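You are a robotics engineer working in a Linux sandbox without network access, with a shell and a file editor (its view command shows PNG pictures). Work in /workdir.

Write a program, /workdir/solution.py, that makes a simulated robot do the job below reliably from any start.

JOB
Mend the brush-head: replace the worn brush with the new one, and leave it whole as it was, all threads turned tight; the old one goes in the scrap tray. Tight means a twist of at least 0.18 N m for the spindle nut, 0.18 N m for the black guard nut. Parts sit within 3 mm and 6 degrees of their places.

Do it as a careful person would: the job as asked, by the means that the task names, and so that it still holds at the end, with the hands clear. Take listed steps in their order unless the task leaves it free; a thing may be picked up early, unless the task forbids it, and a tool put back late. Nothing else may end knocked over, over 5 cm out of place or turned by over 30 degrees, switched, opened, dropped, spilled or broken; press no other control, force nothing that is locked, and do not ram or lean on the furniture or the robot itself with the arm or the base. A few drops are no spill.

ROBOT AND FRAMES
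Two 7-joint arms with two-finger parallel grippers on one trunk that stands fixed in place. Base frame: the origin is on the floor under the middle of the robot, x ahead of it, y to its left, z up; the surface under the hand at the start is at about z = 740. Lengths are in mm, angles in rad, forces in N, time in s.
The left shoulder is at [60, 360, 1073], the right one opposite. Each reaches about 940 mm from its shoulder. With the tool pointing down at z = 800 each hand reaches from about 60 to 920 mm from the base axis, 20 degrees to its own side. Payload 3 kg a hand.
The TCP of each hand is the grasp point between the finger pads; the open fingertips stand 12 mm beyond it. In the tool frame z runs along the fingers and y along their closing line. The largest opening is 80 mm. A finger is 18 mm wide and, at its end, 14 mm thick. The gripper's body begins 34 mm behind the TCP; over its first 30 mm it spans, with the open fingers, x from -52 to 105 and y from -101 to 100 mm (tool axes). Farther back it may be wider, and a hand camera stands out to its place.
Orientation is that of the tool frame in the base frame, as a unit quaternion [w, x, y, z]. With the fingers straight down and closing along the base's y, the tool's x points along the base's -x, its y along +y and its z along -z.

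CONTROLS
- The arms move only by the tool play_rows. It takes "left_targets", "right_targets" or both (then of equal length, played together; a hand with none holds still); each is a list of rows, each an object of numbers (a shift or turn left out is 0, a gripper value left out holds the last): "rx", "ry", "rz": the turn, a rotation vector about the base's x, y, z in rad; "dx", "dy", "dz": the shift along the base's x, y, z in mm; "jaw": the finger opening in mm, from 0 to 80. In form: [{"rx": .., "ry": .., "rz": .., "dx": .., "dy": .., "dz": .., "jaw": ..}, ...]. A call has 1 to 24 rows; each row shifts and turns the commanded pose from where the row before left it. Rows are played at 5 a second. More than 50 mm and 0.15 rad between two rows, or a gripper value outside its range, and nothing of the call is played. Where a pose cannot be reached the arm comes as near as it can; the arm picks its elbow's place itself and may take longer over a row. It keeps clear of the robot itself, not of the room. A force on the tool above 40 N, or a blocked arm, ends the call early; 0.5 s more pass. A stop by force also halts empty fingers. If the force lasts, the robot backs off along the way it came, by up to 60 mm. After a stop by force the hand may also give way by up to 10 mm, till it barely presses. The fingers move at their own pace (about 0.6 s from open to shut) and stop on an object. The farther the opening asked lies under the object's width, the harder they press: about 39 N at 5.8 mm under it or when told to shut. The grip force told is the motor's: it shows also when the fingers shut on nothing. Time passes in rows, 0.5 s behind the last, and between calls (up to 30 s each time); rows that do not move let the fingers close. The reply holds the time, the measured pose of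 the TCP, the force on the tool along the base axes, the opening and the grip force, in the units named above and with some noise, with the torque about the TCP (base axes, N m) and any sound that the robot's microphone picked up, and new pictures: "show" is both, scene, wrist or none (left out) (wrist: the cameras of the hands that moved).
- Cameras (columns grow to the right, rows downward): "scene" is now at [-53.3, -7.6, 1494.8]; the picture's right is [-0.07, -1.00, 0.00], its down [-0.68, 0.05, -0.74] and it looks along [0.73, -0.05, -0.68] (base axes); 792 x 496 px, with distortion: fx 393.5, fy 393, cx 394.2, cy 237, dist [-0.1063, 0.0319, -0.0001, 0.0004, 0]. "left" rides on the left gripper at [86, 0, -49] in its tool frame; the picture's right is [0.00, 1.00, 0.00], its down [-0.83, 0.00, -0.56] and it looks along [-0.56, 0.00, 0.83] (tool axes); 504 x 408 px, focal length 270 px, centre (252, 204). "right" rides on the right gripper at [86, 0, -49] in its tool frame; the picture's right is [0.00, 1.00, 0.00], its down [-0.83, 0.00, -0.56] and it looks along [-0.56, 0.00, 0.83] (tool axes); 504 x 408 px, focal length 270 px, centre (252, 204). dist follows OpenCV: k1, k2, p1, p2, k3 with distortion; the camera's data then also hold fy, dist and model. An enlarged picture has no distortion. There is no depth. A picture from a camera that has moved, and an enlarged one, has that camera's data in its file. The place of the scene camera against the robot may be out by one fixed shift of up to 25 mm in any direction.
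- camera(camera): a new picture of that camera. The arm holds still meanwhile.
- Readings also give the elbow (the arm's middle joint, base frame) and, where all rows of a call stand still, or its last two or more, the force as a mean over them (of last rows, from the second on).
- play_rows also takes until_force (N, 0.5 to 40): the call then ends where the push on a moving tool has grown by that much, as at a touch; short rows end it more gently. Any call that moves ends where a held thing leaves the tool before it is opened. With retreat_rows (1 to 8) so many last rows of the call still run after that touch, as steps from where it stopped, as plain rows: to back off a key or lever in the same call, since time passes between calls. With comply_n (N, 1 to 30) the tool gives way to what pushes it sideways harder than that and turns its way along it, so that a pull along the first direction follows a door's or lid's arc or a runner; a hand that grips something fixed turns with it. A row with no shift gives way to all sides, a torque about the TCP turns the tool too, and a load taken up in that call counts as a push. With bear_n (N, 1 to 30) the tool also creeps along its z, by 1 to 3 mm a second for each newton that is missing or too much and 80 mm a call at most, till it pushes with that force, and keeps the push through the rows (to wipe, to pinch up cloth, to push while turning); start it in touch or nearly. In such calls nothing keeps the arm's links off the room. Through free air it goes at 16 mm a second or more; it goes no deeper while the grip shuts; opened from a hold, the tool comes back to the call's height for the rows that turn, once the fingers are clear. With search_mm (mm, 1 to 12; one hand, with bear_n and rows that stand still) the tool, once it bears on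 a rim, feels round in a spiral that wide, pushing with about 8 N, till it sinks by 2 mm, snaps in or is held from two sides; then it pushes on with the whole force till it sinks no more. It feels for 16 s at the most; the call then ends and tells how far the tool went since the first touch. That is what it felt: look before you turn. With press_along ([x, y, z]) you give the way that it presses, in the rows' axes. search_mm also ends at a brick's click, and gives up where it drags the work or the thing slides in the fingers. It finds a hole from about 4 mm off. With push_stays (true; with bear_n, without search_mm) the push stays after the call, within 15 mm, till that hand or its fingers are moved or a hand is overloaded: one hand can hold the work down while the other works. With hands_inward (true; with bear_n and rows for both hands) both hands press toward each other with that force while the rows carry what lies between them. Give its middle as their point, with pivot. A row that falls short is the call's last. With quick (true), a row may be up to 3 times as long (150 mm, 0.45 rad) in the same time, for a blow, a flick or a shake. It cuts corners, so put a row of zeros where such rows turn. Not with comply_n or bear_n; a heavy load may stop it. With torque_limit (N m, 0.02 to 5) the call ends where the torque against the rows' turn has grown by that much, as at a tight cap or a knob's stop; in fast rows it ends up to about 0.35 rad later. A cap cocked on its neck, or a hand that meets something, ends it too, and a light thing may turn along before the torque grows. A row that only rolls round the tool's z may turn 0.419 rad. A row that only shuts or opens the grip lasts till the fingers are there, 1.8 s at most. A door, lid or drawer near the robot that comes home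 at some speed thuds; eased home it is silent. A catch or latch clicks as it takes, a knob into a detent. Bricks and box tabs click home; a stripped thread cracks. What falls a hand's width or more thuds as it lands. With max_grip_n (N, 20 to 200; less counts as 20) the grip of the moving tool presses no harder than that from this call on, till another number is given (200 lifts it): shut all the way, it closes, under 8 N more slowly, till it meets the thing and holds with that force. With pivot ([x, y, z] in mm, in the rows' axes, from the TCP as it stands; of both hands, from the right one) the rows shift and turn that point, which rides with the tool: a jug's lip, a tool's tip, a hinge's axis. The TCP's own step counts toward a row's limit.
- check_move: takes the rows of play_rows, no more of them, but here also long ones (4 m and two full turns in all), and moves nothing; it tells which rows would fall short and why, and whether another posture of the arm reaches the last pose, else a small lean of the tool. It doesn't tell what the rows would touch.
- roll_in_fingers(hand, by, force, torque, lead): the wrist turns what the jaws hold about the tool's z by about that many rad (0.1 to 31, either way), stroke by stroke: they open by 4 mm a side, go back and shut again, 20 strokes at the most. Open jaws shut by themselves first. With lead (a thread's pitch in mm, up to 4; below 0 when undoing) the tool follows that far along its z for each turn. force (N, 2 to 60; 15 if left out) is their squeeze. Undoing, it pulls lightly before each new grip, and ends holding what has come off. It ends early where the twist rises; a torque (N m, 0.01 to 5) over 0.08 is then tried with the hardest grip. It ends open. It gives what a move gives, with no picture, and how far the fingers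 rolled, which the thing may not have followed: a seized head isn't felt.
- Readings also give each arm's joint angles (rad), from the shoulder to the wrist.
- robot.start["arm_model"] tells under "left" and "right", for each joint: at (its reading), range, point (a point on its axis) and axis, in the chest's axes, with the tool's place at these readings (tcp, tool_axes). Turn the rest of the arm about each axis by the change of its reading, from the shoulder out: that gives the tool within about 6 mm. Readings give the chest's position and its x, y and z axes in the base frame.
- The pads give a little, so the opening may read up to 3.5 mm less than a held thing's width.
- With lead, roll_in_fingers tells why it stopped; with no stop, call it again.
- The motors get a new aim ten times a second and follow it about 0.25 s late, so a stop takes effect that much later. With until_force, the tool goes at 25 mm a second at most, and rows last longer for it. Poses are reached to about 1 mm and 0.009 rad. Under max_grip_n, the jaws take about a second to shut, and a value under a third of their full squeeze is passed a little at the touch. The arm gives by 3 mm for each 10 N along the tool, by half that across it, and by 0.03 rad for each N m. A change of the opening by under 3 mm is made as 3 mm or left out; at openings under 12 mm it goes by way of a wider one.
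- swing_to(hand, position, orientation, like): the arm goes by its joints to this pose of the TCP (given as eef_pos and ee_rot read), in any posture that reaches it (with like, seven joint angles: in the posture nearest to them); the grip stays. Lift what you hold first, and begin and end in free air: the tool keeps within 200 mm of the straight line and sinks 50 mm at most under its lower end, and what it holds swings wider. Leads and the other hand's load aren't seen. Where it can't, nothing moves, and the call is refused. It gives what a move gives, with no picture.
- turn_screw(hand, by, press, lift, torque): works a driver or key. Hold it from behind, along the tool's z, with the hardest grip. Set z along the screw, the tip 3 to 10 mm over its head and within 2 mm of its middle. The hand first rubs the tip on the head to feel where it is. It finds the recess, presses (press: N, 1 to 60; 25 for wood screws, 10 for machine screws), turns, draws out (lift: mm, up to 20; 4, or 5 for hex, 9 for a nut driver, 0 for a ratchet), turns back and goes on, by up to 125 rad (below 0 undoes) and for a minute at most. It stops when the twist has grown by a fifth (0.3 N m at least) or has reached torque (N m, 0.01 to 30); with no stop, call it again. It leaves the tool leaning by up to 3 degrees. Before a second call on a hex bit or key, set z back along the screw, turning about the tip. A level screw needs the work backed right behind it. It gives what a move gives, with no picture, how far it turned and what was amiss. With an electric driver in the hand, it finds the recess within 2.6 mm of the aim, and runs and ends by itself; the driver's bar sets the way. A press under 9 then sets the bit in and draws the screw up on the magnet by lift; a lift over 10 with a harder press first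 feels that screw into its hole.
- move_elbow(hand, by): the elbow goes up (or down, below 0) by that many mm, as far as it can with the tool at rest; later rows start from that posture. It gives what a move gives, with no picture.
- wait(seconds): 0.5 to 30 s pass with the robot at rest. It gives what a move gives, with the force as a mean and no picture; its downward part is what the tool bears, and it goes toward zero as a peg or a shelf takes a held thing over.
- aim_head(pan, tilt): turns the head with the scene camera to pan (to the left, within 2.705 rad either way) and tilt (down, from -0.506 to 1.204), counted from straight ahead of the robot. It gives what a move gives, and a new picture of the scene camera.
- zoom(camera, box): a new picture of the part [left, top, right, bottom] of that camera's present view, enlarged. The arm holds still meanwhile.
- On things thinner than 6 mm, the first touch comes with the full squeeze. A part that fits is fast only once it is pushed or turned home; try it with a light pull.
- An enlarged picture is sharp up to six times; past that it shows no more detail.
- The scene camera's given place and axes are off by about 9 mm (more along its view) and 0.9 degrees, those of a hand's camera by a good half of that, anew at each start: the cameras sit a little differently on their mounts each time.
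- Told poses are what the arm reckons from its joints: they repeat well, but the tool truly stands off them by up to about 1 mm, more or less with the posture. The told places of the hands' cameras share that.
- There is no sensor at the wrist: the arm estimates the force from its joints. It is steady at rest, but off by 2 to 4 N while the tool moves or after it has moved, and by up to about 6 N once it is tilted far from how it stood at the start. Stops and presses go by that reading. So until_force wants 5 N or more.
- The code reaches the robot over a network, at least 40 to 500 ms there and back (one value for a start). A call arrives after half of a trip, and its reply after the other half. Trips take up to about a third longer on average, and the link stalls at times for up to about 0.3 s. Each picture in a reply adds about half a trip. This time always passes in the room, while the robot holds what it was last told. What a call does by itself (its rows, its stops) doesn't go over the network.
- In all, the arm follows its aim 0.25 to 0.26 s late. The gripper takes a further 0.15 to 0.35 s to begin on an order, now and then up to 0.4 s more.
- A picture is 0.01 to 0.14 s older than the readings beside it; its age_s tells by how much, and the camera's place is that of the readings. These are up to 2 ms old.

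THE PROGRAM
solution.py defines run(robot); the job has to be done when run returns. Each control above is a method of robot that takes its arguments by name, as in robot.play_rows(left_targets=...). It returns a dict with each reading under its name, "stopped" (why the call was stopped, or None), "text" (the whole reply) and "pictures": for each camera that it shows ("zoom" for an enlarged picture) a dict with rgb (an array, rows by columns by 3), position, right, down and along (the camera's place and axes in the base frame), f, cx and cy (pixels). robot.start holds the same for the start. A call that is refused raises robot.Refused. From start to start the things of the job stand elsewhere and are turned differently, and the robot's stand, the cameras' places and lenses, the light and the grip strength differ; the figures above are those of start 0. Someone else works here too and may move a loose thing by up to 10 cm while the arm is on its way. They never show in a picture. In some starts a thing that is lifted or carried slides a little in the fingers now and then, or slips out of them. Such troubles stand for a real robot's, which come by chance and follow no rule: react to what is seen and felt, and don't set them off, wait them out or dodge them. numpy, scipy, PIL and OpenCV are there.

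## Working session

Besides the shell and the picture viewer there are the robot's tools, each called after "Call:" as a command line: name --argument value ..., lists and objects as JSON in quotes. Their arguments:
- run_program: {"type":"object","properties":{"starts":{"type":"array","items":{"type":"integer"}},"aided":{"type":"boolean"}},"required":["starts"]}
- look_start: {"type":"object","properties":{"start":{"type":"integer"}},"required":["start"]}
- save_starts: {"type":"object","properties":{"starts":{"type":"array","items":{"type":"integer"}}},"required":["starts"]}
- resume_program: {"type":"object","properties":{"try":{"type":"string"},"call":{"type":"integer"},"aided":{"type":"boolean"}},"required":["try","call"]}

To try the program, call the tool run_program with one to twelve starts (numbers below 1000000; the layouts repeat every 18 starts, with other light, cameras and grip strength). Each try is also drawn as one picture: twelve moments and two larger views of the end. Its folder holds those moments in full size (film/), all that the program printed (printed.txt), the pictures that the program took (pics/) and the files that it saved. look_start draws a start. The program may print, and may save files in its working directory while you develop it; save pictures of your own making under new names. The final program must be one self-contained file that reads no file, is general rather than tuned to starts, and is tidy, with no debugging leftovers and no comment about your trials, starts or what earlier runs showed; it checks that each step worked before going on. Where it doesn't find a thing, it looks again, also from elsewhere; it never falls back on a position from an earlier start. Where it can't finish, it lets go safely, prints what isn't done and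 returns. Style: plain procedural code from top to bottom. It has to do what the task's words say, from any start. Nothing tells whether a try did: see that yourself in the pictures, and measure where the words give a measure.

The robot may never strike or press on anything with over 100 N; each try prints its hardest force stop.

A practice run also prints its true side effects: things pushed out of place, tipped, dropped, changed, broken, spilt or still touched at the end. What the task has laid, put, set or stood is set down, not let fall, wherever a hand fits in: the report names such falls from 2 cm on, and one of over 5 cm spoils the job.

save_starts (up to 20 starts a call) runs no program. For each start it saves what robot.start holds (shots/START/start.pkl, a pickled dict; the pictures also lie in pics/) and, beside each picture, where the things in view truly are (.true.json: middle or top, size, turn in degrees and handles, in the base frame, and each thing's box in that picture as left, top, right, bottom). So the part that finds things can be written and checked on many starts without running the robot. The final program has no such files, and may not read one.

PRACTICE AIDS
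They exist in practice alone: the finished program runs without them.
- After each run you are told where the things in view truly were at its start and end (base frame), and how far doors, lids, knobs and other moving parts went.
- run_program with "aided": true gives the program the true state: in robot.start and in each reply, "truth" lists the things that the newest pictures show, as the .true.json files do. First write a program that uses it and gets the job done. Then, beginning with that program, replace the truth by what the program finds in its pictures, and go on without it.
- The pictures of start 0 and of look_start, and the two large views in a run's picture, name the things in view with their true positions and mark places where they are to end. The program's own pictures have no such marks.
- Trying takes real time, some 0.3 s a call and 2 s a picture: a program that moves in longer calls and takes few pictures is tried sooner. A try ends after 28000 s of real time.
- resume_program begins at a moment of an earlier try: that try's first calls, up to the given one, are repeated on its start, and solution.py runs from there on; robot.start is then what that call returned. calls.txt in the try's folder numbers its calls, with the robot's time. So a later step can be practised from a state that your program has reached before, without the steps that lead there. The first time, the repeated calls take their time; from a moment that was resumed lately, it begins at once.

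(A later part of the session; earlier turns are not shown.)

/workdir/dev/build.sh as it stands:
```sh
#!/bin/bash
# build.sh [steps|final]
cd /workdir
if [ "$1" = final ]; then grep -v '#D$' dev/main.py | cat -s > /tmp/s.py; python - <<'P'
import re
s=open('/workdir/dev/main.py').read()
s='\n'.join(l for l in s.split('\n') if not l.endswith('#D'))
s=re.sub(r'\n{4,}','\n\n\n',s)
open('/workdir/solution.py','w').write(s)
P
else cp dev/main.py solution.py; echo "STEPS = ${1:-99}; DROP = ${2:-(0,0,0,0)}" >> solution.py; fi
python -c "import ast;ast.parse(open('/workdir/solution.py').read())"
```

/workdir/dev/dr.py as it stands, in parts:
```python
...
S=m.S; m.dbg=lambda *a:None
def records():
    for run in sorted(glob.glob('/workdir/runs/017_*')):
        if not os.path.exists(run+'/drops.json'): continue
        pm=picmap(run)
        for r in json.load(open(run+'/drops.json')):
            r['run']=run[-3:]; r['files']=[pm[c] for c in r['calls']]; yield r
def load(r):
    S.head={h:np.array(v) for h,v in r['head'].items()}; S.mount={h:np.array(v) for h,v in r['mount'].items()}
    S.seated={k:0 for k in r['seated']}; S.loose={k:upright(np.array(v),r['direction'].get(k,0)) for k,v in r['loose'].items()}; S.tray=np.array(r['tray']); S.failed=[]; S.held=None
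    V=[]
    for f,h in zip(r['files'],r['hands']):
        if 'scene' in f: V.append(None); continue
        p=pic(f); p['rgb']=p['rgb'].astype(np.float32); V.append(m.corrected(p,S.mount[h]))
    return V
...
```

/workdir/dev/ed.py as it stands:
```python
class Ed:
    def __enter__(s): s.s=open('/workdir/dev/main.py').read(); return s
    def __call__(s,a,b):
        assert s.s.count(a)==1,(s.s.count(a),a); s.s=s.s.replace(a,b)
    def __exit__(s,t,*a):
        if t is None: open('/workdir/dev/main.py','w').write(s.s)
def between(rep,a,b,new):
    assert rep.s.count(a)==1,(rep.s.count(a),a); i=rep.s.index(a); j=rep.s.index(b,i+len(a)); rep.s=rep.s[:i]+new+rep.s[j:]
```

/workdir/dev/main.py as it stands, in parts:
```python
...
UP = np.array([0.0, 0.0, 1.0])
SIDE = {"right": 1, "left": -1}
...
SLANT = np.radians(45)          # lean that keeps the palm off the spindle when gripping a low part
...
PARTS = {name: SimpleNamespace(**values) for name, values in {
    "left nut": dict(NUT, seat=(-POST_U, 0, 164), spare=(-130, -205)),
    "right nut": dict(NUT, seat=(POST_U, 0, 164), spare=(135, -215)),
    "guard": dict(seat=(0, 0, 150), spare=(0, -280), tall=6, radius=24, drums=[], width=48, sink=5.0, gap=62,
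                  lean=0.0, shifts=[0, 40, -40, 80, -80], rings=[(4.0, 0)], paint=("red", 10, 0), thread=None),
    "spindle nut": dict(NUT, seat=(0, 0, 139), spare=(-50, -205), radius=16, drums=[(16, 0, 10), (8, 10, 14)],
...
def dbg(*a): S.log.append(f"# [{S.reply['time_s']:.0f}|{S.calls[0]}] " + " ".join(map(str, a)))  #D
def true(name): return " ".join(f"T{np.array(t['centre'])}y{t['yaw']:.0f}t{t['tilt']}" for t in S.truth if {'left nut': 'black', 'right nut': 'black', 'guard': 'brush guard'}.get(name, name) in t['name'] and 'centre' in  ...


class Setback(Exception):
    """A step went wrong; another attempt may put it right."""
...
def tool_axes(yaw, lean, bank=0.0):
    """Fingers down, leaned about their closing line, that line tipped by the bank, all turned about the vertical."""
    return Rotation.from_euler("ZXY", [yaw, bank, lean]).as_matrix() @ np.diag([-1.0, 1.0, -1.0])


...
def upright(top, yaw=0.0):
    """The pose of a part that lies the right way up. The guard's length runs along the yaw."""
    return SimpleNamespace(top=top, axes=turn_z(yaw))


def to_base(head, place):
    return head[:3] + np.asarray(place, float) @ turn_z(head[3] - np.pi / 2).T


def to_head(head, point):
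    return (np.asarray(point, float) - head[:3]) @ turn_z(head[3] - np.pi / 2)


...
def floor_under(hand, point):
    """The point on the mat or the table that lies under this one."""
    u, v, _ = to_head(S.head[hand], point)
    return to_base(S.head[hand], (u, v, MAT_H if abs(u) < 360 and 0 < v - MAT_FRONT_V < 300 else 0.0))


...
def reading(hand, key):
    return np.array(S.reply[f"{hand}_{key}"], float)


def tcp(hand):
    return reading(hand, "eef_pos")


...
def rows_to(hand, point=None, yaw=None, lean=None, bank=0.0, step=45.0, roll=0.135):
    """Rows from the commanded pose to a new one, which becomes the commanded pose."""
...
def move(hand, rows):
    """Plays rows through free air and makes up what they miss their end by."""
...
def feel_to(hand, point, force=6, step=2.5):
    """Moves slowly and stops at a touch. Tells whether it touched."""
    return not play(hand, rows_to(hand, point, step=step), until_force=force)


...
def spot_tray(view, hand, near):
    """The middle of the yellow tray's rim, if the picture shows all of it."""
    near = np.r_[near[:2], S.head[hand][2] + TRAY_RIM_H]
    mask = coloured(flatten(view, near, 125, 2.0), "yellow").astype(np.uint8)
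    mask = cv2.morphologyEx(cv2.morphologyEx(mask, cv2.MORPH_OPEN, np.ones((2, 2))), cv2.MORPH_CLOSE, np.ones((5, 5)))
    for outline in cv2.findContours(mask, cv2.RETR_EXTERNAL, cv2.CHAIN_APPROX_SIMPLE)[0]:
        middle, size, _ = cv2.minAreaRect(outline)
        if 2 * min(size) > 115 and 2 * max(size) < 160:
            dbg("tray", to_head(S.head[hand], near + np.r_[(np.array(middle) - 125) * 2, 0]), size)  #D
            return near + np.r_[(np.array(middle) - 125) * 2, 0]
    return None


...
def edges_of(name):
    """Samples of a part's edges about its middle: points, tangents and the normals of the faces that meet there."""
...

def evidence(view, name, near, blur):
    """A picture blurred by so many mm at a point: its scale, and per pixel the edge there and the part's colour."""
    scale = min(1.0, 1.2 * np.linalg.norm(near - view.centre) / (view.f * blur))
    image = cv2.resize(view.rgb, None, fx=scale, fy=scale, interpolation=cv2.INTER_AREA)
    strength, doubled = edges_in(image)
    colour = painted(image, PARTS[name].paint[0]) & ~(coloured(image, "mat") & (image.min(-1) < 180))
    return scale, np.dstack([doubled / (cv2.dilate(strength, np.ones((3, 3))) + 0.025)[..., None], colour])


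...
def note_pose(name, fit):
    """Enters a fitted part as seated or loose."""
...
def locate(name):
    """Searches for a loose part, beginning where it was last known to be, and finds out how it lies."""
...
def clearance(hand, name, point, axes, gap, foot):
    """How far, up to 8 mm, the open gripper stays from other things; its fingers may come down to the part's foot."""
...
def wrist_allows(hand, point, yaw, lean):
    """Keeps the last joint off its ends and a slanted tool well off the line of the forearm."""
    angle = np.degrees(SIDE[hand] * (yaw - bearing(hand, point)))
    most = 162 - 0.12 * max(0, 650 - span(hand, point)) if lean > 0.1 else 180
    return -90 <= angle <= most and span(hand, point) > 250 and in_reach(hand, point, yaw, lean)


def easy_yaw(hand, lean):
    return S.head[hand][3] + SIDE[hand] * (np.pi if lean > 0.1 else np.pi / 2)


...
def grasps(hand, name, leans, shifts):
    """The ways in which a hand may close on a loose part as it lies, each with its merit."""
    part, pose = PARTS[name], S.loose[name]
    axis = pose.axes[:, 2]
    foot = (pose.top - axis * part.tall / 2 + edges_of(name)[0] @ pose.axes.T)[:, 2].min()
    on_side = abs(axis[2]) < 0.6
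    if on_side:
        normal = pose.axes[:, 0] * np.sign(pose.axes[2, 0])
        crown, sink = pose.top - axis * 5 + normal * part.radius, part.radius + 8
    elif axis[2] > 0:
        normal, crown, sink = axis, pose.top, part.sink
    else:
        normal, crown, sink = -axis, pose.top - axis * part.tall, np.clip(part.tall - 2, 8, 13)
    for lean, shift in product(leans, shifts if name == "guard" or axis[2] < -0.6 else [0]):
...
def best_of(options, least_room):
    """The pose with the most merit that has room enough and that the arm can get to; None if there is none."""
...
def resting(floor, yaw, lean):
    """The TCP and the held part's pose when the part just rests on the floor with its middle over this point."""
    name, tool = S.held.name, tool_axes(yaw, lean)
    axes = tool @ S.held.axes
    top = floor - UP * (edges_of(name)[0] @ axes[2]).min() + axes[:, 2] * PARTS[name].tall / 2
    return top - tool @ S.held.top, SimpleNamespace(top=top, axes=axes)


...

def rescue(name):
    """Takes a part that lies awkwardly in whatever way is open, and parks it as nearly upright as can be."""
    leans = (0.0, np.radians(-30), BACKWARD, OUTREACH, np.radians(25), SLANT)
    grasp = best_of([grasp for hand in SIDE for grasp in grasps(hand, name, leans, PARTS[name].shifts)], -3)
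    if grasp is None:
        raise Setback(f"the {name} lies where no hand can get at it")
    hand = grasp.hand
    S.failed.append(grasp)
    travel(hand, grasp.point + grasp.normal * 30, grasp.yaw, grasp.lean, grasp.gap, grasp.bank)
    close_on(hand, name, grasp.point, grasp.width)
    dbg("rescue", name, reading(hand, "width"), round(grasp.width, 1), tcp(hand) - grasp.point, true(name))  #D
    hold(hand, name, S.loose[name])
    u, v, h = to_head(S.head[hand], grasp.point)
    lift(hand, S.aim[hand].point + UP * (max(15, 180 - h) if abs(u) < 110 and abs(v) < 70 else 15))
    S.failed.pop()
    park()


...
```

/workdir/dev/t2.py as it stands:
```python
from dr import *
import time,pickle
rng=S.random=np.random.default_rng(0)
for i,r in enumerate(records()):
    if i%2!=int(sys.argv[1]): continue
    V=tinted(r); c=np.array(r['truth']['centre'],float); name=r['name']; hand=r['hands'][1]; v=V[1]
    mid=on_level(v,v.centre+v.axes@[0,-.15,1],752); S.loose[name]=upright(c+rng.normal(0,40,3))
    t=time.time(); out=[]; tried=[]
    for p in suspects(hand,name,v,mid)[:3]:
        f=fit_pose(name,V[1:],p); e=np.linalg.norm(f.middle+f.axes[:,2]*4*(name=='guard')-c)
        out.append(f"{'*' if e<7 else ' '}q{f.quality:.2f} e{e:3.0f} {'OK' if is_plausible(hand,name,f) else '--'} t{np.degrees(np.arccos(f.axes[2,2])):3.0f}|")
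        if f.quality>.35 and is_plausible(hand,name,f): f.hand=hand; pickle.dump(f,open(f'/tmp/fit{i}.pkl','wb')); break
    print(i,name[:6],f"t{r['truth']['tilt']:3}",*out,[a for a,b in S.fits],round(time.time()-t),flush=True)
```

```bash
cd /workdir/dev; cat > t5.py <<'E'
from dr import *
import time,pickle
S.random=np.random.default_rng(0)
m.can_travel=lambda *a:True; m.true=lambda n:''
class Done(Exception): pass
out=[]
def travel(hand,point,yaw,lean=0,gap=None,bank=0): S.aim={hand:SimpleNamespace(point=point,axes=tool_axes(yaw,lean,bank),yaw=yaw,lean=lean,bank=bank)}
def close_on(hand,name,point,width): S.aim[hand].point=point; S.reply={hand+'_width':width,hand+'_eef_pos':point}
def sd(floor,yaw,lean):
    point,pose=resting(floor,yaw,lean); out.append(f"-> tilt {np.degrees(np.arccos(pose.axes[2,2].clip(-1,1))):.0f}"); raise Done
m.set_down=sd; m.travel=travel; m.close_on=close_on; m.lift=lambda *a:None
ob=m.best_of
def bo(o,l):
    o=list(o); r=ob(o,l); out.append(f"{r.hand[0]} {to_head(S.head[r.hand],r.point).round()} {np.degrees([r.yaw,r.lean,r.bank]).round()} room {r.room:.0f}" if r else f"NONE {max([x.room for x in o]+[-99]):.0f}"); return r
m.best_of=bo
for i,r in enumerate(records()):
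    if i%2!=int(sys.argv[1]) or not os.path.exists(f'/tmp/fit{i}.pkl'): continue
    load(r); name=r['name']; f=pickle.load(open(f'/tmp/fit{i}.pkl','rb'))
    for k in S.loose:
        if k!='new brush': S.loose[k]=upright(floor_under('right',to_base(S.head['right'],(*PARTS[k].spare,0)))+UP*PARTS[k].tall,S.head['right'][3]+np.pi/2)
    note_pose(name,f); out.clear(); t=time.time()
    try: m.rescue(name)
    except (Done,Setback): pass
    print(i,name[:6],f"t{r['truth']['tilt']:3}",to_head(S.head[f.hand],f.middle).round(),'|',' | '.join(out),round(time.time()-t,1),flush=True)
E
export OMP_NUM_THREADS=1 OPENBLAS_NUM_THREADS=1; time (python t5.py 0 > /tmp/a0.txt 2>&1 &  python t5.py 1 > /tmp/a1.txt 2>&1; wait); cat /tmp/a0.txt /tmp/a1.txt | sort -n | sed 's/\.//g; s/  */ /g'
```

```text
1 flange t 11 [ 27 -114 28] | l [ 29 -115 40] [-168 25 -0] room 8 | l [ 45 -210 18] [-168 17 0] room 8 | -> tilt 0 15
2 green t 11 [ -4 -106 45] | l [ -7 -107 61] [-58 -12 -1] room 8 | l [ -0 -104 42] [-48 -2 0] room 8 | -> tilt 0 10
3 worn b t166 [100 -84 36] | r [133 -87 47] [103 -30 -13] room 8 | r [ 181 -108 79] [173 90 0] room 8 | -> tilt 68 16
4 left n t 90 [-87 -76 25] | l [-86 -75 32] [-169 45 0] room 1 | l [-190 -120 33] [-148 62 0] room 6 | -> tilt 70 12
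5 guard t180 [ -10 -132 23] | l [ -49 -142 33] [-64 -22 -1] room 8 | l [-182 -134 135] [-148 90 0] room 8 | -> tilt 68 10
6 spindl t 0 [ -30 -120 33] | l [ -29 -120 40] [-48 0 -0] room 8 | l [ -50 -205 14] [-78 -0 0] room 8 | -> tilt 0 21
7 flange t 0 [ 23 -104 31] | l [ 23 -104 44] [-168 25 -0] room 8 | l [ 45 -210 19] [-168 25 0] room 8 | -> tilt 0 15
8 green t179 [ -11 -108 42] | r [ 18 -118 58] [ 82 -22 -3] room 8 | r [ 185 -111 76] [182 90 0] room 8 | -> tilt 62 21
9 worn b t176 [ 120 -108 26] | r [ 151 -108 40] [102 -22 1] room 8 | r [ 186 -108 81] [182 90 0] room 8 | -> tilt 71 22
10 guard t 12 [ -0 -83 20] | NONE -15 04
11 spindl t180 [-50 -92 25] | l [-50 -91 35] [-23 -30 -1] room 8 | l [-245 -129 27] [-153 62 0] room -0 | -> tilt 87 28
12 flange t 13 [ 22 -96 28] | r [ 22 -93 41] [ 17 -12 5] room 8 | r [ 44 -210 21] [107 -22 0] room 8 | -> tilt 4 14
13 green t180 [ -19 -173 14] | l [ -41 -193 30] [-53 -22 1] room 8 | l [-181 -109 78] [-163 90 0] room 8 | -> tilt 66 34
15 guard t 7 [ 24 -165 12] | r [ -5 -194 20] [126 -12 -5] room 8 | r [ -40 -280 15] [ 83 -17 0] room 8 | -> tilt 0 09
16 spindl t 90 [ 88 -69 26] | NONE -3 01
17 flange t 17 [ 35 -152 27] | l [ 36 -155 39] [-187 25 -6] room 8 | l [ 45 -210 18] [-187 13 0] room 8 | -> tilt 0 18
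18 green t 21 [ 6 -93 40] | l [ 6 -98 56] [-187 25 0] room 8 | l [ 0 -104 43] [-157 6 0] room 8 | -> tilt 0 11
19 spacer t166 [ 75 -139 29] | r [ 74 -136 38] [ 63 -12 12] room 8 | r [ 100 -118 28] [ 83 -19 0] room 8 | -> tilt 0 13
20 worn b t178 [ 26 -80 43] | l [ 11 -106 59] [-37 -22 -0] room 8 | l [-181 -108 78] [-167 90 0] room 8 | -> tilt 67 19
21 new br t180 [-74 116 26] | l [-85 86 38] [-27 0 -0] room 1 | l [-222 -83 38] [-97 0 0] room 8 | -> tilt 176 07
22 guard t 17 [ -6 -161 10] | r [ -6 -164 19] [ 85 0 -16] room 5 | r [ 0 -280 13] [84 -0 0] room 8 | -> tilt 0 09
23 flange t180 [ 45 -117 17] | r [ 64 -120 26] [74 0 -1] room 8 | r [ 209 -109 27] [84 0 0] room 8 | -> tilt 179 40
24 green t178 [ 8 -103 26] | l [ -13 -121 45] [-56 -22 -1] room 8 | l [-180 -110 76] [-166 90 0] room 8 | -> tilt 63 24
25 spacer t 90 [ 65 -87 26] | NONE -6 00
26 new br t180 [-39 120 27] | r [-39 89 40] [ -6 -12 2] room 5 | r [282 -83 40] [ 84 -12 0] room 8 | -> tilt 178 07
27 left n t 90 [-203 -374 12] | l [-204 -376 19] [-32 -22 0] room 8 | l [-188 -126 22] [-168 62 0] room -6 | -> tilt 3 12
28 right t 90 [ 160 -218 13] | r [ 161 -217 19] [136 -12 -0] room 8 | r [ 188 -125 24] [153 62 0] room -3 | -> tilt 14 12
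29 guard t180 [ 3 -99 23] | NONE -4 04
31 flange t 19 [ 29 -158 14] | r [ 29 -163 27] [173 45 -0] room 8 | r [ 45 -210 19] [173 23 0] room 8 | -> tilt 0 18
32 green t 0 [ -10 -116 41] | r [ -10 -116 56] [103 0 -0] room 8 | r [ -0 -104 42] [43 -0 0] room 8 | -> tilt 0 11
33 spacer t 90 [ 82 -181 13] | NONE -3 01
34 worn b t 11 [129 -86 33] | r [132 -86 49] [ 83 -12 1] room 8 | r [200 -95 42] [83 -0 0] room 8 | -> tilt 0 10
35 left n t 90 [ -94 -196 12] | r [ -93 -194 18] [163 -12 -0] room 8 | r [ 188 -124 24] [157 62 0] room -3 | -> tilt 17 13
37 right t 90 [ -43 -189 12] | l [ -45 -188 18] [-97 -12 -0] room 8 | l [-190 -125 24] [-166 62 0] room -3 | -> tilt 14 10
38 guard t180 [ -51 -101 22] | l [-130 -88 32] [-86 -22 -1] room -1 | l [-190 -150 172] [-166 90 0] room 8 | -> tilt 68 07
39 spindl t180 [-24 -95 32] | l [-24 -95 42] [ -6 -30 2] room 8 | l [-190 -130 27] [-166 62 0] room 0 | -> tilt 88 24
40 flange t169 [ 63 -103 18] | r [ 68 -122 28] [ 24 -22 11] room 8 | r [ 302 -123 52] [164 90 0] room -7 | -> tilt 71 30
41 green t 11 [ 5 -108 49] | r [ 8 -109 64] [ 84 -12 -2] room 8 | r [ 0 -104 42] [74 -2 0] room 8 | -> tilt 0 09
42 spacer t 44 [ 61 -71 22] | NONE -3 04
43 guard t 12 [ -1 -82 20] | NONE -15 04
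44 spindl t168 [-20 -92 28] | l [-20 -94 37] [-18 -30 4] room 8 | l [-245 -128 29] [-148 62 0] room 2 | -> tilt 95 28
45 flange t 14 [ 39 -170 12] | r [ 39 -174 23] [181 25 0] room 8 | r [ 45 -210 17] [181 8 0] room 8 | -> tilt 0 20
46 green t 16 [ 34 -119 38] | r [ 35 -123 54] [181 25 -4] room 8 | r [ 0 -104 43] [161 11 0] room 8 | -> tilt 0 11
47 spacer t 12 [ 65 -72 31] | r [ 64 -74 42] [181 45 1] room -0 | r [ 100 -118 29] [171 34 0] room 8 | -> tilt 0 12
48 worn b t 7 [151 -68 30] | r [152 -67 46] [92 0 0] room 8 | r [200 -95 42] [92 5 0] room 8 | -> tilt 0 11
49 new br t180 [-119 89 26] | l [-146 73 40] [-58 -22 -1] room -0 | l [-182 -106 81] [-158 90 0] room 8 | -> tilt 71 16
50 left n t148 [-103 -67 25] | l [-103 -71 32] [-20 -12 3] room 4 | l [-194 -120 32] [-100 -12 0] room 8 | -> tilt 155 28
51 spindl t 0 [ -6 -104 33] | r [ -6 -104 39] [20 0 -0] room 8 | r [ -50 -205 14] [80 -0 0] room 8 | -> tilt 0 21
52 green t 0 [ 7 -113 40] | r [ 8 -113 55] [50 0 -0] room 8 | r [ 0 -104 42] [40 -0 0] room 8 | -> tilt 0 12
53 spacer t 0 [ 19 -23 68] | r [ 19 -23 79] [180 45 -0] room 2 | r [ 100 -118 29] [160 45 0] room 8 | -> tilt 0 08
54 worn b t180 [ 43 -37 56] | r [ 63 -59 73] [ 30 -22 2] room 8 | r [ 181 -109 78] [150 90 0] room 8 | -> tilt 65 17
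55 new br t180 [-70 124 26] | r [-65 93 40] [ 0 -12 1] room 5 | r [282 -83 40] [ 80 -12 0] room 8 | -> tilt 178 08
real	0m42.564s
user	1m16.705s
sys	0m0.311s
```

```bash
cd /workdir/dev; cat > /tmp/e1.py <<'E'
from ed import *
with Ed() as rep:
    rep('''def rescue(name):''','''def drag(name):
    """Presses the shut fingers on a part that leaves no room for a grip and draws it away from the head."""
    pose, options = S.loose[name], []
    body = outline(name, pose)
    crown = pose.top if name == "guard" else np.r_[body.mean(0)[:2], body[:, 2].max()]
    for hand, lean, turn in product(SIDE, (0.0, SLANT / 2, SLANT), np.radians(np.arange(-270, 271, 10))):
        yaw = easy_yaw(hand, lean) + turn
        point = crown + UP * 9 * np.sin(lean) - tool_axes(yaw, lean)[:, 2] * 12
        if wrist_allows(hand, point, yaw, lean):
            room = clearance(hand, name, point, tool_axes(yaw, lean), 0, body[:, 2].min())
            options.append(SimpleNamespace(hand=hand, point=point, yaw=yaw, lean=lean, bank=0.0, room=room,
                                           merit=room - abs(turn) - 3 * lean))
    option = best_of(options, -3)
    if option is None:
        raise Setback(f"the {name} lies where no hand can get at it")
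    hand = option.hand
    place = to_head(S.head[hand], crown)
    away = crown - to_base(S.head[hand], (np.clip(place[0], -55, 55), 0, place[2]))
    travel(hand, option.point + UP * 30, option.yaw, option.lean, gap=0)
    feel_to(hand, option.point - UP * 6)
    feel_to(hand, S.aim[hand].point + 35 * away / np.linalg.norm(away), force=15)
    dbg("dragged", name, tcp(hand) - option.point, reading(hand, "ft_force"), true(name))  #D
    move(hand, rows_to(hand, S.aim[hand].point + UP * 40, step=20))
    locate(name)


def rescue(name):''')
    rep('''    if grasp is None:
        raise Setback(f"the {name} lies where no hand can get at it")
''','''    if grasp is None:
        return drag(name)
''')
    rep('''    foot = (pose.top - axis * part.tall / 2 + edges_of(name)[0] @ pose.axes.T)[:, 2].min()
''','''    foot = outline(name, pose)[:, 2].min()
''')
    rep('''def evidence(''','''def outline(name, pose):
    """Points on the edges of a part that has this pose."""
    return pose.top + (edges_of(name)[0] - UP * PARTS[name].tall / 2) @ pose.axes.T


def evidence(''')
    rep('''    for outline in cv2.findContours(mask, cv2.RETR_EXTERNAL, cv2.CHAIN_APPROX_SIMPLE)[0]:
        middle, size, _ = cv2.minAreaRect(outline)''','''    for contour in cv2.findContours(mask, cv2.RETR_EXTERNAL, cv2.CHAIN_APPROX_SIMPLE)[0]:
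        middle, size, _ = cv2.minAreaRect(contour)''')
E
PYTHONPATH=. python /tmp/e1.py; cd ..; dev/build.sh 2 '(1,100,400,1)'
```

```text
(no output)
```

Call:
run_program --starts '[1,4,11,13]' --aided true

```text
start 1: the program ran to its end; ended at 913 s after 461 calls; force stops 0; side effects: none; picture: runs/020_start1/film.png
truly, at the start (base frame, mm): new brush middle [756.0, 250.0, 766.0], turned -7.0 degrees; green brush middle [762.0, 11.0, 840.0], turned -76.0 degrees; steel flange middle [762.0, 11.0, 859.0], turned -76.0 degrees; brush guard middle [762.0, 11.0, 891.0], turned -76.0 degrees; spindle nut middle [762.0, 11.0, 872.0], turned -76.0 degrees; black guard nut middle [743.0, 87.0, 897.0], turned -76.0 degrees; black guard nut middle [780.0, -65.0, 897.0], turned -76.0 degrees; worn brush middle [762.0, 11.0, 800.0], turned -76.0 degrees; scrap tray top [901.0, -243.0, 756.0], turned -76.0 degrees; polisher gearbox middle [762.0, 11.0, 826.0], turned -76.0 degrees
truly, at the end (base frame, mm): new brush middle [756.0, 250.0, 766.0], turned -7.0 degrees; green brush middle [762.0, 12.0, 840.0], turned -76.0 degrees; steel flange middle [762.0, 12.0, 859.0], turned -76.0 degrees; brush guard middle [762.0, 12.0, 891.0], turned -76.0 degrees; black guard nut middle [532.0, 89.0, 747.0], turned -54.0 degrees; black guard nut middle [780.0, -64.0, 897.0], turned -76.0 degrees; worn brush middle [762.0, 12.0, 800.0], turned -76.0 degrees; scrap tray top [901.0, -243.0, 756.0], turned -76.0 degrees
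Setback: the left nut slipped out of the fingers.
Setback: the left nut slipped out of the fingers.
Setback: the left nut slipped out of the fingers.
The brush-head is mended.

start 4: the program ran to its end; ended at 247 s after 143 calls; force stops 0; side effects: none; picture: runs/020_start4/film.png
truly, at the start (base frame, mm): new brush middle [762.0, 113.0, 766.0], turned 149.0 degrees; green brush middle [691.0, -112.0, 840.0], turned -100.0 degrees; steel flange middle [691.0, -112.0, 859.0], turned -100.0 degrees; brush guard middle [691.0, -112.0, 891.0], turned -100.0 degrees; spindle nut middle [691.0, -112.0, 872.0], turned -100.0 degrees; black guard nut middle [704.0, -35.0, 897.0], turned -100.0 degrees; black guard nut middle [678.0, -188.0, 897.0], turned -100.0 degrees; worn brush middle [691.0, -112.0, 800.0], turned -100.0 degrees; scrap tray top [718.0, -400.0, 756.0], turned -100.0 degrees; polisher gearbox middle [691.0, -112.0, 826.0], turned -100.0 degrees; polisher kit board middle [696.0, -112.0, 751.0], turned -100.0 degrees
truly, at the end (base frame, mm): new brush middle [762.0, 113.0, 766.0], turned 149.0 degrees; green brush middle [691.0, -111.0, 840.0], turned -100.0 degrees; steel flange middle [691.0, -111.0, 859.0], turned -100.0 degrees; brush guard middle [691.0, -111.0, 891.0], turned -100.0 degrees; spindle nut middle [691.0, -111.0, 872.0], turned -100.0 degrees; black guard nut middle [511.0, 50.0, 747.0], turned 169.0 degrees; black guard nut middle [678.0, -188.0, 897.0], turned -100.0 degrees; worn brush middle [691.0, -111.0, 800.0], turned -100.0 degrees; scrap tray top [718.0, -400.0, 756.0], turned -100.0 degrees; scrap tray middle [718.0, -400.0, 764.0], turned -100.0 degrees
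Setback: the left nut slipped out of the fingers.
Setback: the left nut slipped out of the fingers.
The brush-head is mended.

start 11: the program ran to its end; ended at 208 s after 128 calls; force stops 0; side effects: none; picture: runs/020_start11/film.png
truly, at the start (base frame, mm): new brush middle [758.0, 248.0, 766.0], turned -128.0 degrees; green brush middle [783.0, 45.0, 840.0], turned -78.0 degrees; steel flange middle [783.0, 45.0, 859.0], turned -78.0 degrees; brush guard middle [783.0, 45.0, 891.0], turned -78.0 degrees; spindle nut middle [783.0, 45.0, 872.0], turned -78.0 degrees; black guard nut middle [766.0, 121.0, 897.0], turned -78.0 degrees; black guard nut middle [799.0, -31.0, 897.0], turned -78.0 degrees; worn brush middle [783.0, 45.0, 800.0], turned -78.0 degrees; scrap tray top [916.0, -212.0, 756.0], turned -78.0 degrees
truly, at the end (base frame, mm): new brush middle [758.0, 248.0, 766.0], turned -128.0 degrees; green brush middle [782.0, 44.0, 840.0], turned -78.0 degrees; steel flange middle [782.0, 44.0, 859.0], turned -78.0 degrees; brush guard middle [782.0, 44.0, 891.0], turned -78.0 degrees; spindle nut middle [782.0, 44.0, 872.0], turned -78.0 degrees; black guard nut middle [554.0, 129.0, 747.0], turned 79.0 degrees; black guard nut middle [799.0, -32.0, 897.0], turned -78.0 degrees; worn brush middle [782.0, 44.0, 800.0], turned -78.0 degrees; scrap tray top [916.0, -212.0, 756.0], turned -78.0 degrees
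Setback: the left nut slipped out of the fingers.
The brush-head is mended.

start 13: the program ran to its end; ended at 211 s after 121 calls; force stops 0; side effects: none; picture: runs/020_start13/film.png
truly, at the start (base frame, mm): new brush middle [715.0, 243.0, 766.0], turned 99.0 degrees; green brush middle [720.0, 75.0, 840.0], turned -83.0 degrees; steel flange middle [720.0, 75.0, 859.0], turned -83.0 degrees; brush guard middle [720.0, 75.0, 891.0], turned -83.0 degrees; spindle nut middle [720.0, 75.0, 872.0], turned -83.0 degrees; black guard nut middle [711.0, 152.0, 897.0], turned -83.0 degrees; black guard nut middle [729.0, -3.0, 897.0], turned -83.0 degrees; worn brush middle [720.0, 75.0, 800.0], turned -83.0 degrees; scrap tray top [827.0, -195.0, 756.0], turned -83.0 degrees; polisher gearbox middle [720.0, 75.0, 826.0], turned -83.0 degrees; brush-head leaflet middle [964.0, 314.0, 873.0], turned -83.0 degrees
truly, at the end (base frame, mm): new brush middle [715.0, 243.0, 766.0], turned 99.0 degrees; green brush middle [720.0, 74.0, 840.0], turned -83.0 degrees; steel flange middle [720.0, 74.0, 859.0], turned -83.0 degrees; brush guard middle [720.0, 74.0, 891.0], turned -83.0 degrees; spindle nut middle [720.0, 74.0, 872.0], turned -83.0 degrees; black guard nut middle [501.0, 180.0, 747.0], turned 152.0 degrees; black guard nut middle [729.0, -4.0, 897.0], turned -83.0 degrees; worn brush middle [720.0, 74.0, 800.0], turned -83.0 degrees; scrap tray top [827.0, -195.0, 756.0], turned -83.0 degrees
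Setback: the left nut slipped out of the fingers.
The brush-head is mended.
```

```bash
cd /workdir; cat > dev/lg.sh <<'E'
#!/bin/bash
# lg.sh run_dir_suffix [pattern-to-exclude]
grep '^#' /workdir/runs/$1/log.txt | grep -Ev "${2:- (tint|rough|pair|CAL|tray|refresh|pull|twist|gripped|in hand|insert|stop after) }" | sed -E 's/array//g; s/np.float64//g; s/\. / /g; s/\.,/,/g; s/\.\]/]/g; s/  +/ /g; s/\[ /[/g; s/^# //' | cut -c1-${3:-260}
E
chmod +x dev/lg.sh; for s in 4 11 13; do echo == $s; dev/lg.sh 020_start$s; done; echo == 1; dev/lg.sh 020_start1 | head -70
```

```text
== 4
[0|0] ===== prepare new brush
[38|30] RESYNC [0.97 1.43 0.73]
[54|40] suspects new brush [([-234, 18, 32]), ([-20, -9, 32])] T[762 113 766]y149t0
[58|43] RESYNC [-0.14 -1.38 -1.43]
[62|49] FIT new brush 0.46 [-231.8 33 25.6] tilt 4.0 [(62, 3), (12, 167), (61, 5), (65, 4), (15, 173), (64, 4), (20, 171)] True [760.9 110.7 766.5] T[762 113 766]y149t0
[62|49] ===== take_off left nut
[152|88] free after 6.0
[154|90] best of 27 0 right [-130 -205 14] [81 -0 0] room 8.0 merit 8.0
[156|91] RESYNC [2.16 0.15 3.38]
[158|93] elbow [-0.19 0.96 0.97 1.39 -0.8 1.21 -2.76] [0.19 0.69 0.37 1.43 -0.27 1.08 -1.64] None
[158|94] INJECT left nut
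[161|95] SETBACK the left nut slipped out of the fingers
[168|98] suspects left nut [([-50, -218, 22]), ([-235, 28, 22]), ([-333, -131, 22])] T[489 -33 747]y169t0 T[678 -188 897]y-100t0
[175|100] RESYNC [-0.36 2.19 -0.92]
[182|108] FIT left nut 0.6 [-44.8 -212.5 7.7] tilt 3.0 [(57, 3), (22, 173), (55, 3), (56, 3), (21, 176), (56, 2), (22, 173)] True [489 -33 748.1] T[489 -33 747]y169t0 T[678 -188 897]y-100t0
[182|109] best of 239 0 right [-44.89 -212.18 14 ] [81 0 -0] room 8.0 merit 6.2
[191|110] RESYNC [0 -1.74 0.58]
[198|114] rescue left nut 27.1 28 [0.2 0.16 -0.42] T[490 -33 747]y169t0 T[678 -188 897]y-100t0
[199|116] best of 27 0 right [-130 -205 14] [81 -0 0] room 8.0 merit 8.0
[199|117] INJECT left nut
[203|118] SETBACK the left nut slipped out of the fingers
[209|121] suspects left nut [([-46, -216, 22]), ([-238, 30, 22])] T[492 -32 747]y169t0 T[678 -188 897]y-100t0
[215|129] FIT left nut 0.56 [-45.6 -209.7 7.3] tilt 1.0 [(50, 1), (19, 175), (6, 75), (49, 3), (19, 174), (49, 2), (18, 173)] True [491.9 -32.6 747.8] T[492 -32 747]y169t0 T[678 -188 897]y-100t0
[215|130] best of 239 0 right [-45.73 -209.67 14 ] [81 0 -0] room 8.0 merit 6.2
[230|134] rescue left nut 27.1 28 [0.29 -0.76 -0.32] T[492 -32 747]y169t0 T[678 -188 897]y-100t0
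[232|136] best of 27 0 right [-130 -205 14] [81 -0 0] room 8.0 merit 8.0
[239|139] set down left nut [0.44 -1.22 -0.42] T[511 50 747]y169t0 T[678 -188 897]y-100t0
[241|142] spot left nut 0.67 [0.59 -0.34 0 ] [-129.76 -204.37 14 ] 0.0 T[511 50 747]y169t0 T[678 -188 897]y-100t0 [510.95 49.48 754.42]
[247|143] END
== 11
[0|0] ===== prepare new brush
[49|38] suspects new brush [([-208, 9, 32])] T[758 248 766]y-128t0
[55|46] FIT new brush 0.41 [-203.1 19.7 26.6] tilt 3.0 [(62, 3), (16, 173), (60, 3), (62, 3), (19, 171), (60, 2), (19, 171)] True [757.8 247.6 766.1] T[758 248 766]y-128t0
[55|46] ===== take_off left nut
[62|48] elbow [-0.41 0.83 0.78 1.38 -0.6 1.18 -2.52] [-0.04 0.68 0.25 1.41 -0.17 1.07 -1.7 ] None
[151|92] free after 6.75
[152|94] best of 27 0 left [-130 -205 14] [-78 -0 0] room 8.0 merit 8.0
[154|95] RESYNC [-0.9 -0.82 4.22]
[156|97] elbow [0.61 0.81 -0.4 1.29 0.32 1.1 1.42] [0.44 0.76 -0.16 1.26 0.12 1.13 0.15] None
[156|98] INJECT left nut
[160|99] SETBACK the left nut slipped out of the fingers
[166|101] RESYNC [-0.93 2.32 -0.48]
[167|103] suspects left nut [([-100, -93, 22]), ([-202, 15, 22]), ([-210, 38, 22]), ([-333, -132, 22])] T[677 123 759]y89t0 T[799 -32 897]y-78t0
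[174|110] RESYNC [-1.22 -1.32 0.32]
[175|112] FIT left nut 0.56 [-99.9 -86.8 20.1] tilt 2.0 [(49, 2), (14, 171), (19, 29), (49, 3), (14, 170), (49, 2), (15, 168)] True [676.2 123.9 759.6] T[677 123 759]y89t0 T[799 -32 897]y-78t0
[175|113] best of 58 0 left [-99.61 -86.86 28.85] [-158 45 -0] room 8.0 merit 4.0
[189|117] rescue left nut 25.3 28 [0.77 0.21 -0.22] T[677 123 759]y89t0 T[799 -32 897]y-78t0
[190|119] best of 22 0 left [-130 -205 16.85] [-168 45 0] room 8.0 merit 8.0
[194|120] RESYNC [1.57 -0.6 -0.88]
[200|123] set down left nut [-0.23 -0.1 -0.22] T[554 128 747]y79t0 T[799 -32 897]y-78t0
[202|126] spot left nut 0.68 [-1.38 0.84 0 ] [-131.11 -206.17 14 ] 0.0 T[554 129 747]y79t0 T[799 -32 897]y-78t0 [552.96 129.04 753.48]
[208|128] END
== 13
[0|0] ===== prepare new brush
[52|38] suspects new brush [([-174, 4, 32])] T[715 243 766]y99t0
[60|46] FIT new brush 0.46 [-167.2 14.3 25.9] tilt 3.0 [(62, 4), (17, 170), (61, 4), (64, 3), (7, 175), (64, 4), (18, 171)] True [714.9 241.6 765.9] T[715 243 766]y99t0
[60|46] ===== take_off left nut
[68|48] elbow [-0.48 0.69 0.8 1.62 -0.56 1.07 -2.5 ] [-0.3 0.6 0.56 1.63 -0.35 1.02 -1.58] None
[161|92] free after 6.75
[162|94] best of 27 0 left [-130 -205 14] [-83 -0 0] room 8.0 merit 8.0
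[162|95] INJECT left nut
[166|96] SETBACK the left nut slipped out of the fingers
[172|99] suspects left nut [([-110, -130, 22]), ([-164, 10, 22]), ([-171, 33, 22]), ([-107, 18, 22])] T[581 169 759]y162t0 T[729 -4 897]y-83t0
[180|107] FIT left nut 0.6 [-109.7 -127.7 19.5] tilt 2.0 [(56, 2), (17, 171), (54, 1), (55, 2), (19, 172), (55, 1), (18, 171)] True [579.9 168.1 759.5] T[581 169 759]y162t0 T[729 -4 897]y-83t0
[180|108] best of 187 0 left [-109.4 -127.57 27.61] [-73 -12 -0] room 8.0 merit 5.5
[195|112] rescue left nut 26.7 28 [0.5 -0.24 -0.15] T[580 169 759]y162t0 T[729 -4 897]y-83t0
[197|114] best of 27 0 left [-130 -205 15.61] [-83 -12 0] room 8.0 merit 8.0
[204|117] set down left nut [0.37 -0.34 -0.55] T[501 180 747]y152t0 T[729 -4 897]y-83t0
[207|120] spot left nut 0.66 [0.33 0.82 0 ] [-130.78 -204.58 14 ] 0.0 T[501 180 747]y152t0 T[729 -4 897]y-83t0 [501.05 180.26 753.94]
[211|121] END
== 1
[0|0] ===== prepare new brush
[12|7] RESYNC [1.76 -0.05 -0.76]
[17|11] RESYNC [-1.51 -0.49 2.01]
[69|40] RESYNC [-0.16 2.02 0.88]
[71|42] suspects new brush [([-232, 37, 32])] T[756 250 766]y-7t0
[73|43] RESYNC [0.22 -2.12 -1.82]
[81|51] FIT new brush 0.46 [-232.2 50.7 26.2] tilt 4.0 [(62, 4), (8, 174), (62, 4), (63, 4), (21, 170), (62, 3), (18, 170)] True [756 248.6 766.5] T[756 250 766]y-7t0
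[81|51] ===== take_off left nut
[90|53] elbow [-0.42 0.83 0.81 1.4 -0.62 1.18 -2.51] [-0.06 0.67 0.28 1.42 -0.19 1.07 -1.69] None
[196|97] free after 6.75
[197|99] best of 27 0 left [-130 -205 14] [-76 -0 0] room 8.0 merit 8.0
[197|100] INJECT left nut
[202|101] SETBACK the left nut slipped out of the fingers
[209|104] elbow [0.49 -0.59 -0.66 2.44 -0.38 1.21 0.05] [0.15 -0.49 -0.38 2.45 -0.19 1.16 -0.1 ] None
[213|105] RESYNC [1.01 1.49 1.08]
[215|107] suspects left nut [([-166, -281, 22]), ([-333, -131, 22])] T[452 108 747]y-83t180 T[780 -64 897]y-76t0
[217|108] RESYNC [-1.27 -1.37 -1.42]
[225|116] FIT left nut 0.57 [-168.3 -278.8 6.9] tilt 176.0 [(48, 2), (80, 175), (6, 102), (80, 176), (48, 4), (81, 176), (49, 4)] True [451.2 107.8 747.1] T[452 108 747]y-83t180 T[780 -64 897]y-76t0
[225|117] best of 258 0 left [-168.54 -278.28 16.27] [-76 -22 -3] room 8.0 merit -2.9
[243|121] rescue left nut 27.1 28.0 [0.87 0.11 0.22] T[452 108 747]y-83t180 T[780 -64 897]y-76t0
[244|123] best of 53 0 left [-190 -129.29 27.68] [-166 62 0] room 0.5 merit 0.5
[244|124] INJECT left nut
[251|125] SETBACK the left nut slipped out of the fingers
[258|128] suspects left nut [([-335, -132, 22])] T[320 468 747]y-171t180 T[780 -64 897]y-76t0
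[269|136] FIT left nut 0.04 [-344.2 -145.1 17 ] tilt 75.0 [(-15, 73), (-20, 105), (-12, 75), (-12, 74), (-17, 75), (-13, 77), (-17, 78)] True [538.9 310.6 757.2] T[320 468 747]y-171t180 T[780 -64 897]y-76t0
[276|138] suspects left nut [([119, -69, 22]), ([148, -125, 22])] T[320 468 747]y-171t180 T[780 -64 897]y-76t0
[292|147] FIT left nut 0.1 [89.1 -59.9 21.3] tilt 71.0 [(-10, 71), (-14, 109), (-13, 73), (-7, 71), (-6, 115), (-5, 71), (-7, 108)] True [724.9 -89.7 761.5] T[320 468 747]y-171t180 T[780 -64 897]y-76t0
[299|149] elbow [-0.23 0.89 0.84 1.32 -0.67 1.22 -2.5 ] [0.02 0.74 0.43 1.35 -0.32 1.11 -1.62] None
[308|157] FIT left nut 0.01 [138.4 -146.7 14.7] tilt 75.0 [(-12, 78), (-13, 79), (-12, 78), (-12, 78), (-18, 89), (-12, 75), (-18, 88)] True [652.6 -158.4 754.8] T[320 468 747]y-171t180 T[780 -64 897]y-76t0
[320|160] suspects left nut [([-337, -132, 22])] T[320 468 747]y-171t180 T[780 -64 897]y-76t0
[323|161] RESYNC [-1.07 1.42 0.38]
[325|163] suspects left nut [([-535, -311, 22]), ([-79, -134, 22]), ([-265, -409, 22]), ([-215, -410, 22])] T[320 468 747]y-171t180 T[780 -64 897]y-76t0
[337|171] FIT left nut 0.56 [-549.2 -320.4 7.3] tilt 176.0 [(48, 6), (80, 176), (44, 5), (78, 178), (49, 4), (79, 178), (49, 4)] True [319.7 467.7 747.5] T[320 468 747]y-171t180 T[780 -64 897]y-76t0
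[351|179] FIT left nut 0.55 [-549.2 -320.1 7.3] tilt 178.0 [(44, 3), (73, 178), (72, 177), (72, 177), (45, 6), (72, 178), (44, 8)] True [319.9 467.8 747.5] T[320 468 747]y-171t180 T[780 -64 897]y-76t0
[351|180] best of 123 0 left [-549.43 -319.84 16.67] [-76 -22 -2] room 8.0 merit -2.2
[368|184] rescue left nut 27.1 28.0 [-0.26 -1.28 0.21] T[319 468 747]y-171t180 T[780 -64 897]y-76t0
[370|186] best of 53 0 left [-190 -129.34 27.48] [-166 62 0] room 0.3 merit 0.3
[370|187] INJECT left nut
[379|188] SETBACK the left nut slipped out of the fingers
[384|191] suspects left nut [([-454, -121, 22]), ([-340, -131, 22]), ([-58, -27, 70])] T[546 434 747]y-10t180 T[780 -64 897]y-76t0
[394|198] RESYNC [0.1 -1.17 -1.62]
[395|200] FIT left nut 0.58 [-461.7 -109 7.2] tilt 176.0 [(47, 0), (82, 178), (10, 76), (83, 176), (47, 1), (83, 179), (47, 1)] True [545.9 433.3 747.4] T[546 434 747]y-10t180 T[780 -64 897]y-76t0
[409|208] FIT left nut 0.56 [-461.7 -108.9 7.1] tilt 177.0 [(44, 1), (78, 177), (10, 89), (77, 177), (45, 5), (77, 177), (46, 4)] True [546 433.4 747.3] T[546 434 747]y-10t180 T[780 -64 897]y-76t0
[409|209] best of 127 0 left [-462.1 -108.56 16.41] [-76 -22 -2] room 8.0 merit -3.0
[424|213] rescue left nut 25.3 28.0 [-0.89 0.47 0.47] T[545 433 747]y-9t180 T[780 -64 897]y-76t0
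[426|215] best of 53 0 left [-190 -129.24 27.88] [-166 62 0] room 0.7 merit 0.7
[442|219] set down left nut [-0.31 0.62 -0.7 ] T[600 168 766]y-80t96 T[780 -64 897]y-76t0
[454|224] suspects left nut [([-191, -122, 22]), ([-9, -49, 160]), ([40, -5, 115]), ([-235, 68, 22])] T[598 168 765]y-78t90 T[780 -64 897]y-76t0
[462|232] FIT left nut 0.31 [-191.1 -126.2 29.3] tilt 110.0 [(3, 37), (15, 117), (14, 85), (16, 110), (13, 63), (16, 110), (13, 63)] True [593.9 166.4 769.5] T[598 168 765]y-78t90 T[780 -64 897]y-76t0
[477|240] FIT left nut 0.09 [-7.9 -34 140.4] tilt 70.0 [(-8, 71), (-14, 64), (-6, 70), (-6, 70), (-15, 110), (-6, 70), (-14, 57)] True [727.3 10.6 880.6] T[598 168 765]y-78t90 T[780 -64 897]y-76t0
[497|249] FIT left nut 0.09 [30.8 6.7 95.5] tilt 92.0 [(-9, 65), (-17, 102), (-9, 91), (-8, 93), (-8, 61), (-7, 92), (-11, 60)] True [775.6 -17.1 835.6] T[598 168 765]y-78t90 T[780 -64 897]y-76t0
[508|252] suspects left nut [([-190, -126, 22]), ([-337, -131, 22])] T[598 168 765]y-78t90 T[780 -64 897]y-76t0
[518|260] FIT left nut 0.05 [-334.1 -143.2 12.6] tilt 73.0 [(-13, 73), (-13, 78), (-13, 73), (-13, 78), (-17, 78), (-13, 73), (-17, 78)] True [543.1 301.2 752.8] T[598 168 765]y-78t90 T[780 -64 897]y-76t0
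[524|261] RESYNC [-2.08 0.28 0.08]
[525|263] suspects left nut [([-191, -123, 22]), ([-239, 43, 22]), ([-45, -89, 22]), ([-332, -117, 22])] T[598 168 765]y-78t90 T[780 -64 897]y-76t0
[536|271] FIT left nut 0.35 [-235.3 54.7 29.4] tilt 20.0 [(14, 20), (11, 167), (7, 72), (14, 20), (7, 166), (14, 20), (7, 167)] False [758.9 252.6 769.6] T[598 168 765]y-78t90 T[780 -64 897]y-76t0
[542|273] elbow [-0.2 0.72 0.46 1.41 -0.33 1.09 -2.65] [-0.07 0.68 0.28 1.41 -0.21 1.08 -1.68] None
[553|281] FIT left nut 0.08 [-54.7 -63.7 34.1] tilt 69.0 [(-9, 70), (-9, 76), (-10, 69), (-7, 69), (-16, 108), (-8, 70), (-9, 75)] True [687.2 49 774.3] T[598 168 765]y-78t90 T[780 -64 897]y-76t0
[560|283] elbow [0.04 0.72 0.58 1.45 -0.43 1.1 -2.59] [0.41 0.64 0.1 1.46 -0.07 1.05 -1.75] None
[563|285] suspects left nut [([-191, -122, 22]), ([-21, -17, 115]), ([-70, -47, 160]), ([27, 14, 70])] T[598 168 765]y-78t90 T[780 -64 897]y-76t0
[566|286] RESYNC [1.5 -0.4 2.18]
[570|289] RESYNC [-0.79 1.22 -1.82]
[576|295] FIT left nut 0.11 [-6.2 -14.1 103.9] tilt 61.0 [(-12, 51), (-18, 130), (-7, 60), (-5, 61), (-18, 122), (-5, 60), (-17, 123)] True [747 13.7 844.1] T[598 168 765]y-78t90 T[780 -64 897]y-76t0
[591|303] FIT left nut 0.02 [-60.5 -36.1 143.6] tilt 60.0 [(-15, 60), (-23, 106), (-16, 78), (-15, 61), (-22, 115), (-16, 64), (-22, 117)] True [712.6 61.3 883.8] T[598 168 765]y-78t90 T[780 -64 897]y-76t0
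[598|305] elbow [0.04 0.73 0.53 1.32 -0.37 1.19 -2.62] [0.16 0.69 0.36 1.32 -0.25 1.17 -1.66] None
[600|307] suspects left nut [([-191, -122, 22]), ([-226, 45, 22]), ([-110, 84, 22]), ([-77, -49, 70])] T[598 168 765]y-78t90 T[780 -64 897]y-76t0
[603|309] suspects left nut [([-191, -122, 22]), ([-306, -67, 22]), ([121, -66, 22]), ([149, -123, 22])] T[598 168 765]y-78t90 T[780 -64 897]y-76t0
[606|311] suspects left nut [([-189, -124, 22])] T[598 168 765]y-78t90 T[780 -64 897]y-76t0
[614|313] RESYNC [1.17 0.19 -1.58]
[616|315] suspects left nut [([-177, -123, 22]), ([37, 6, 70]), ([53, 4, 115]), ([76, 1, 160])] T[598 168 765]y-78t90 T[780 -64 897]y-76t0
```

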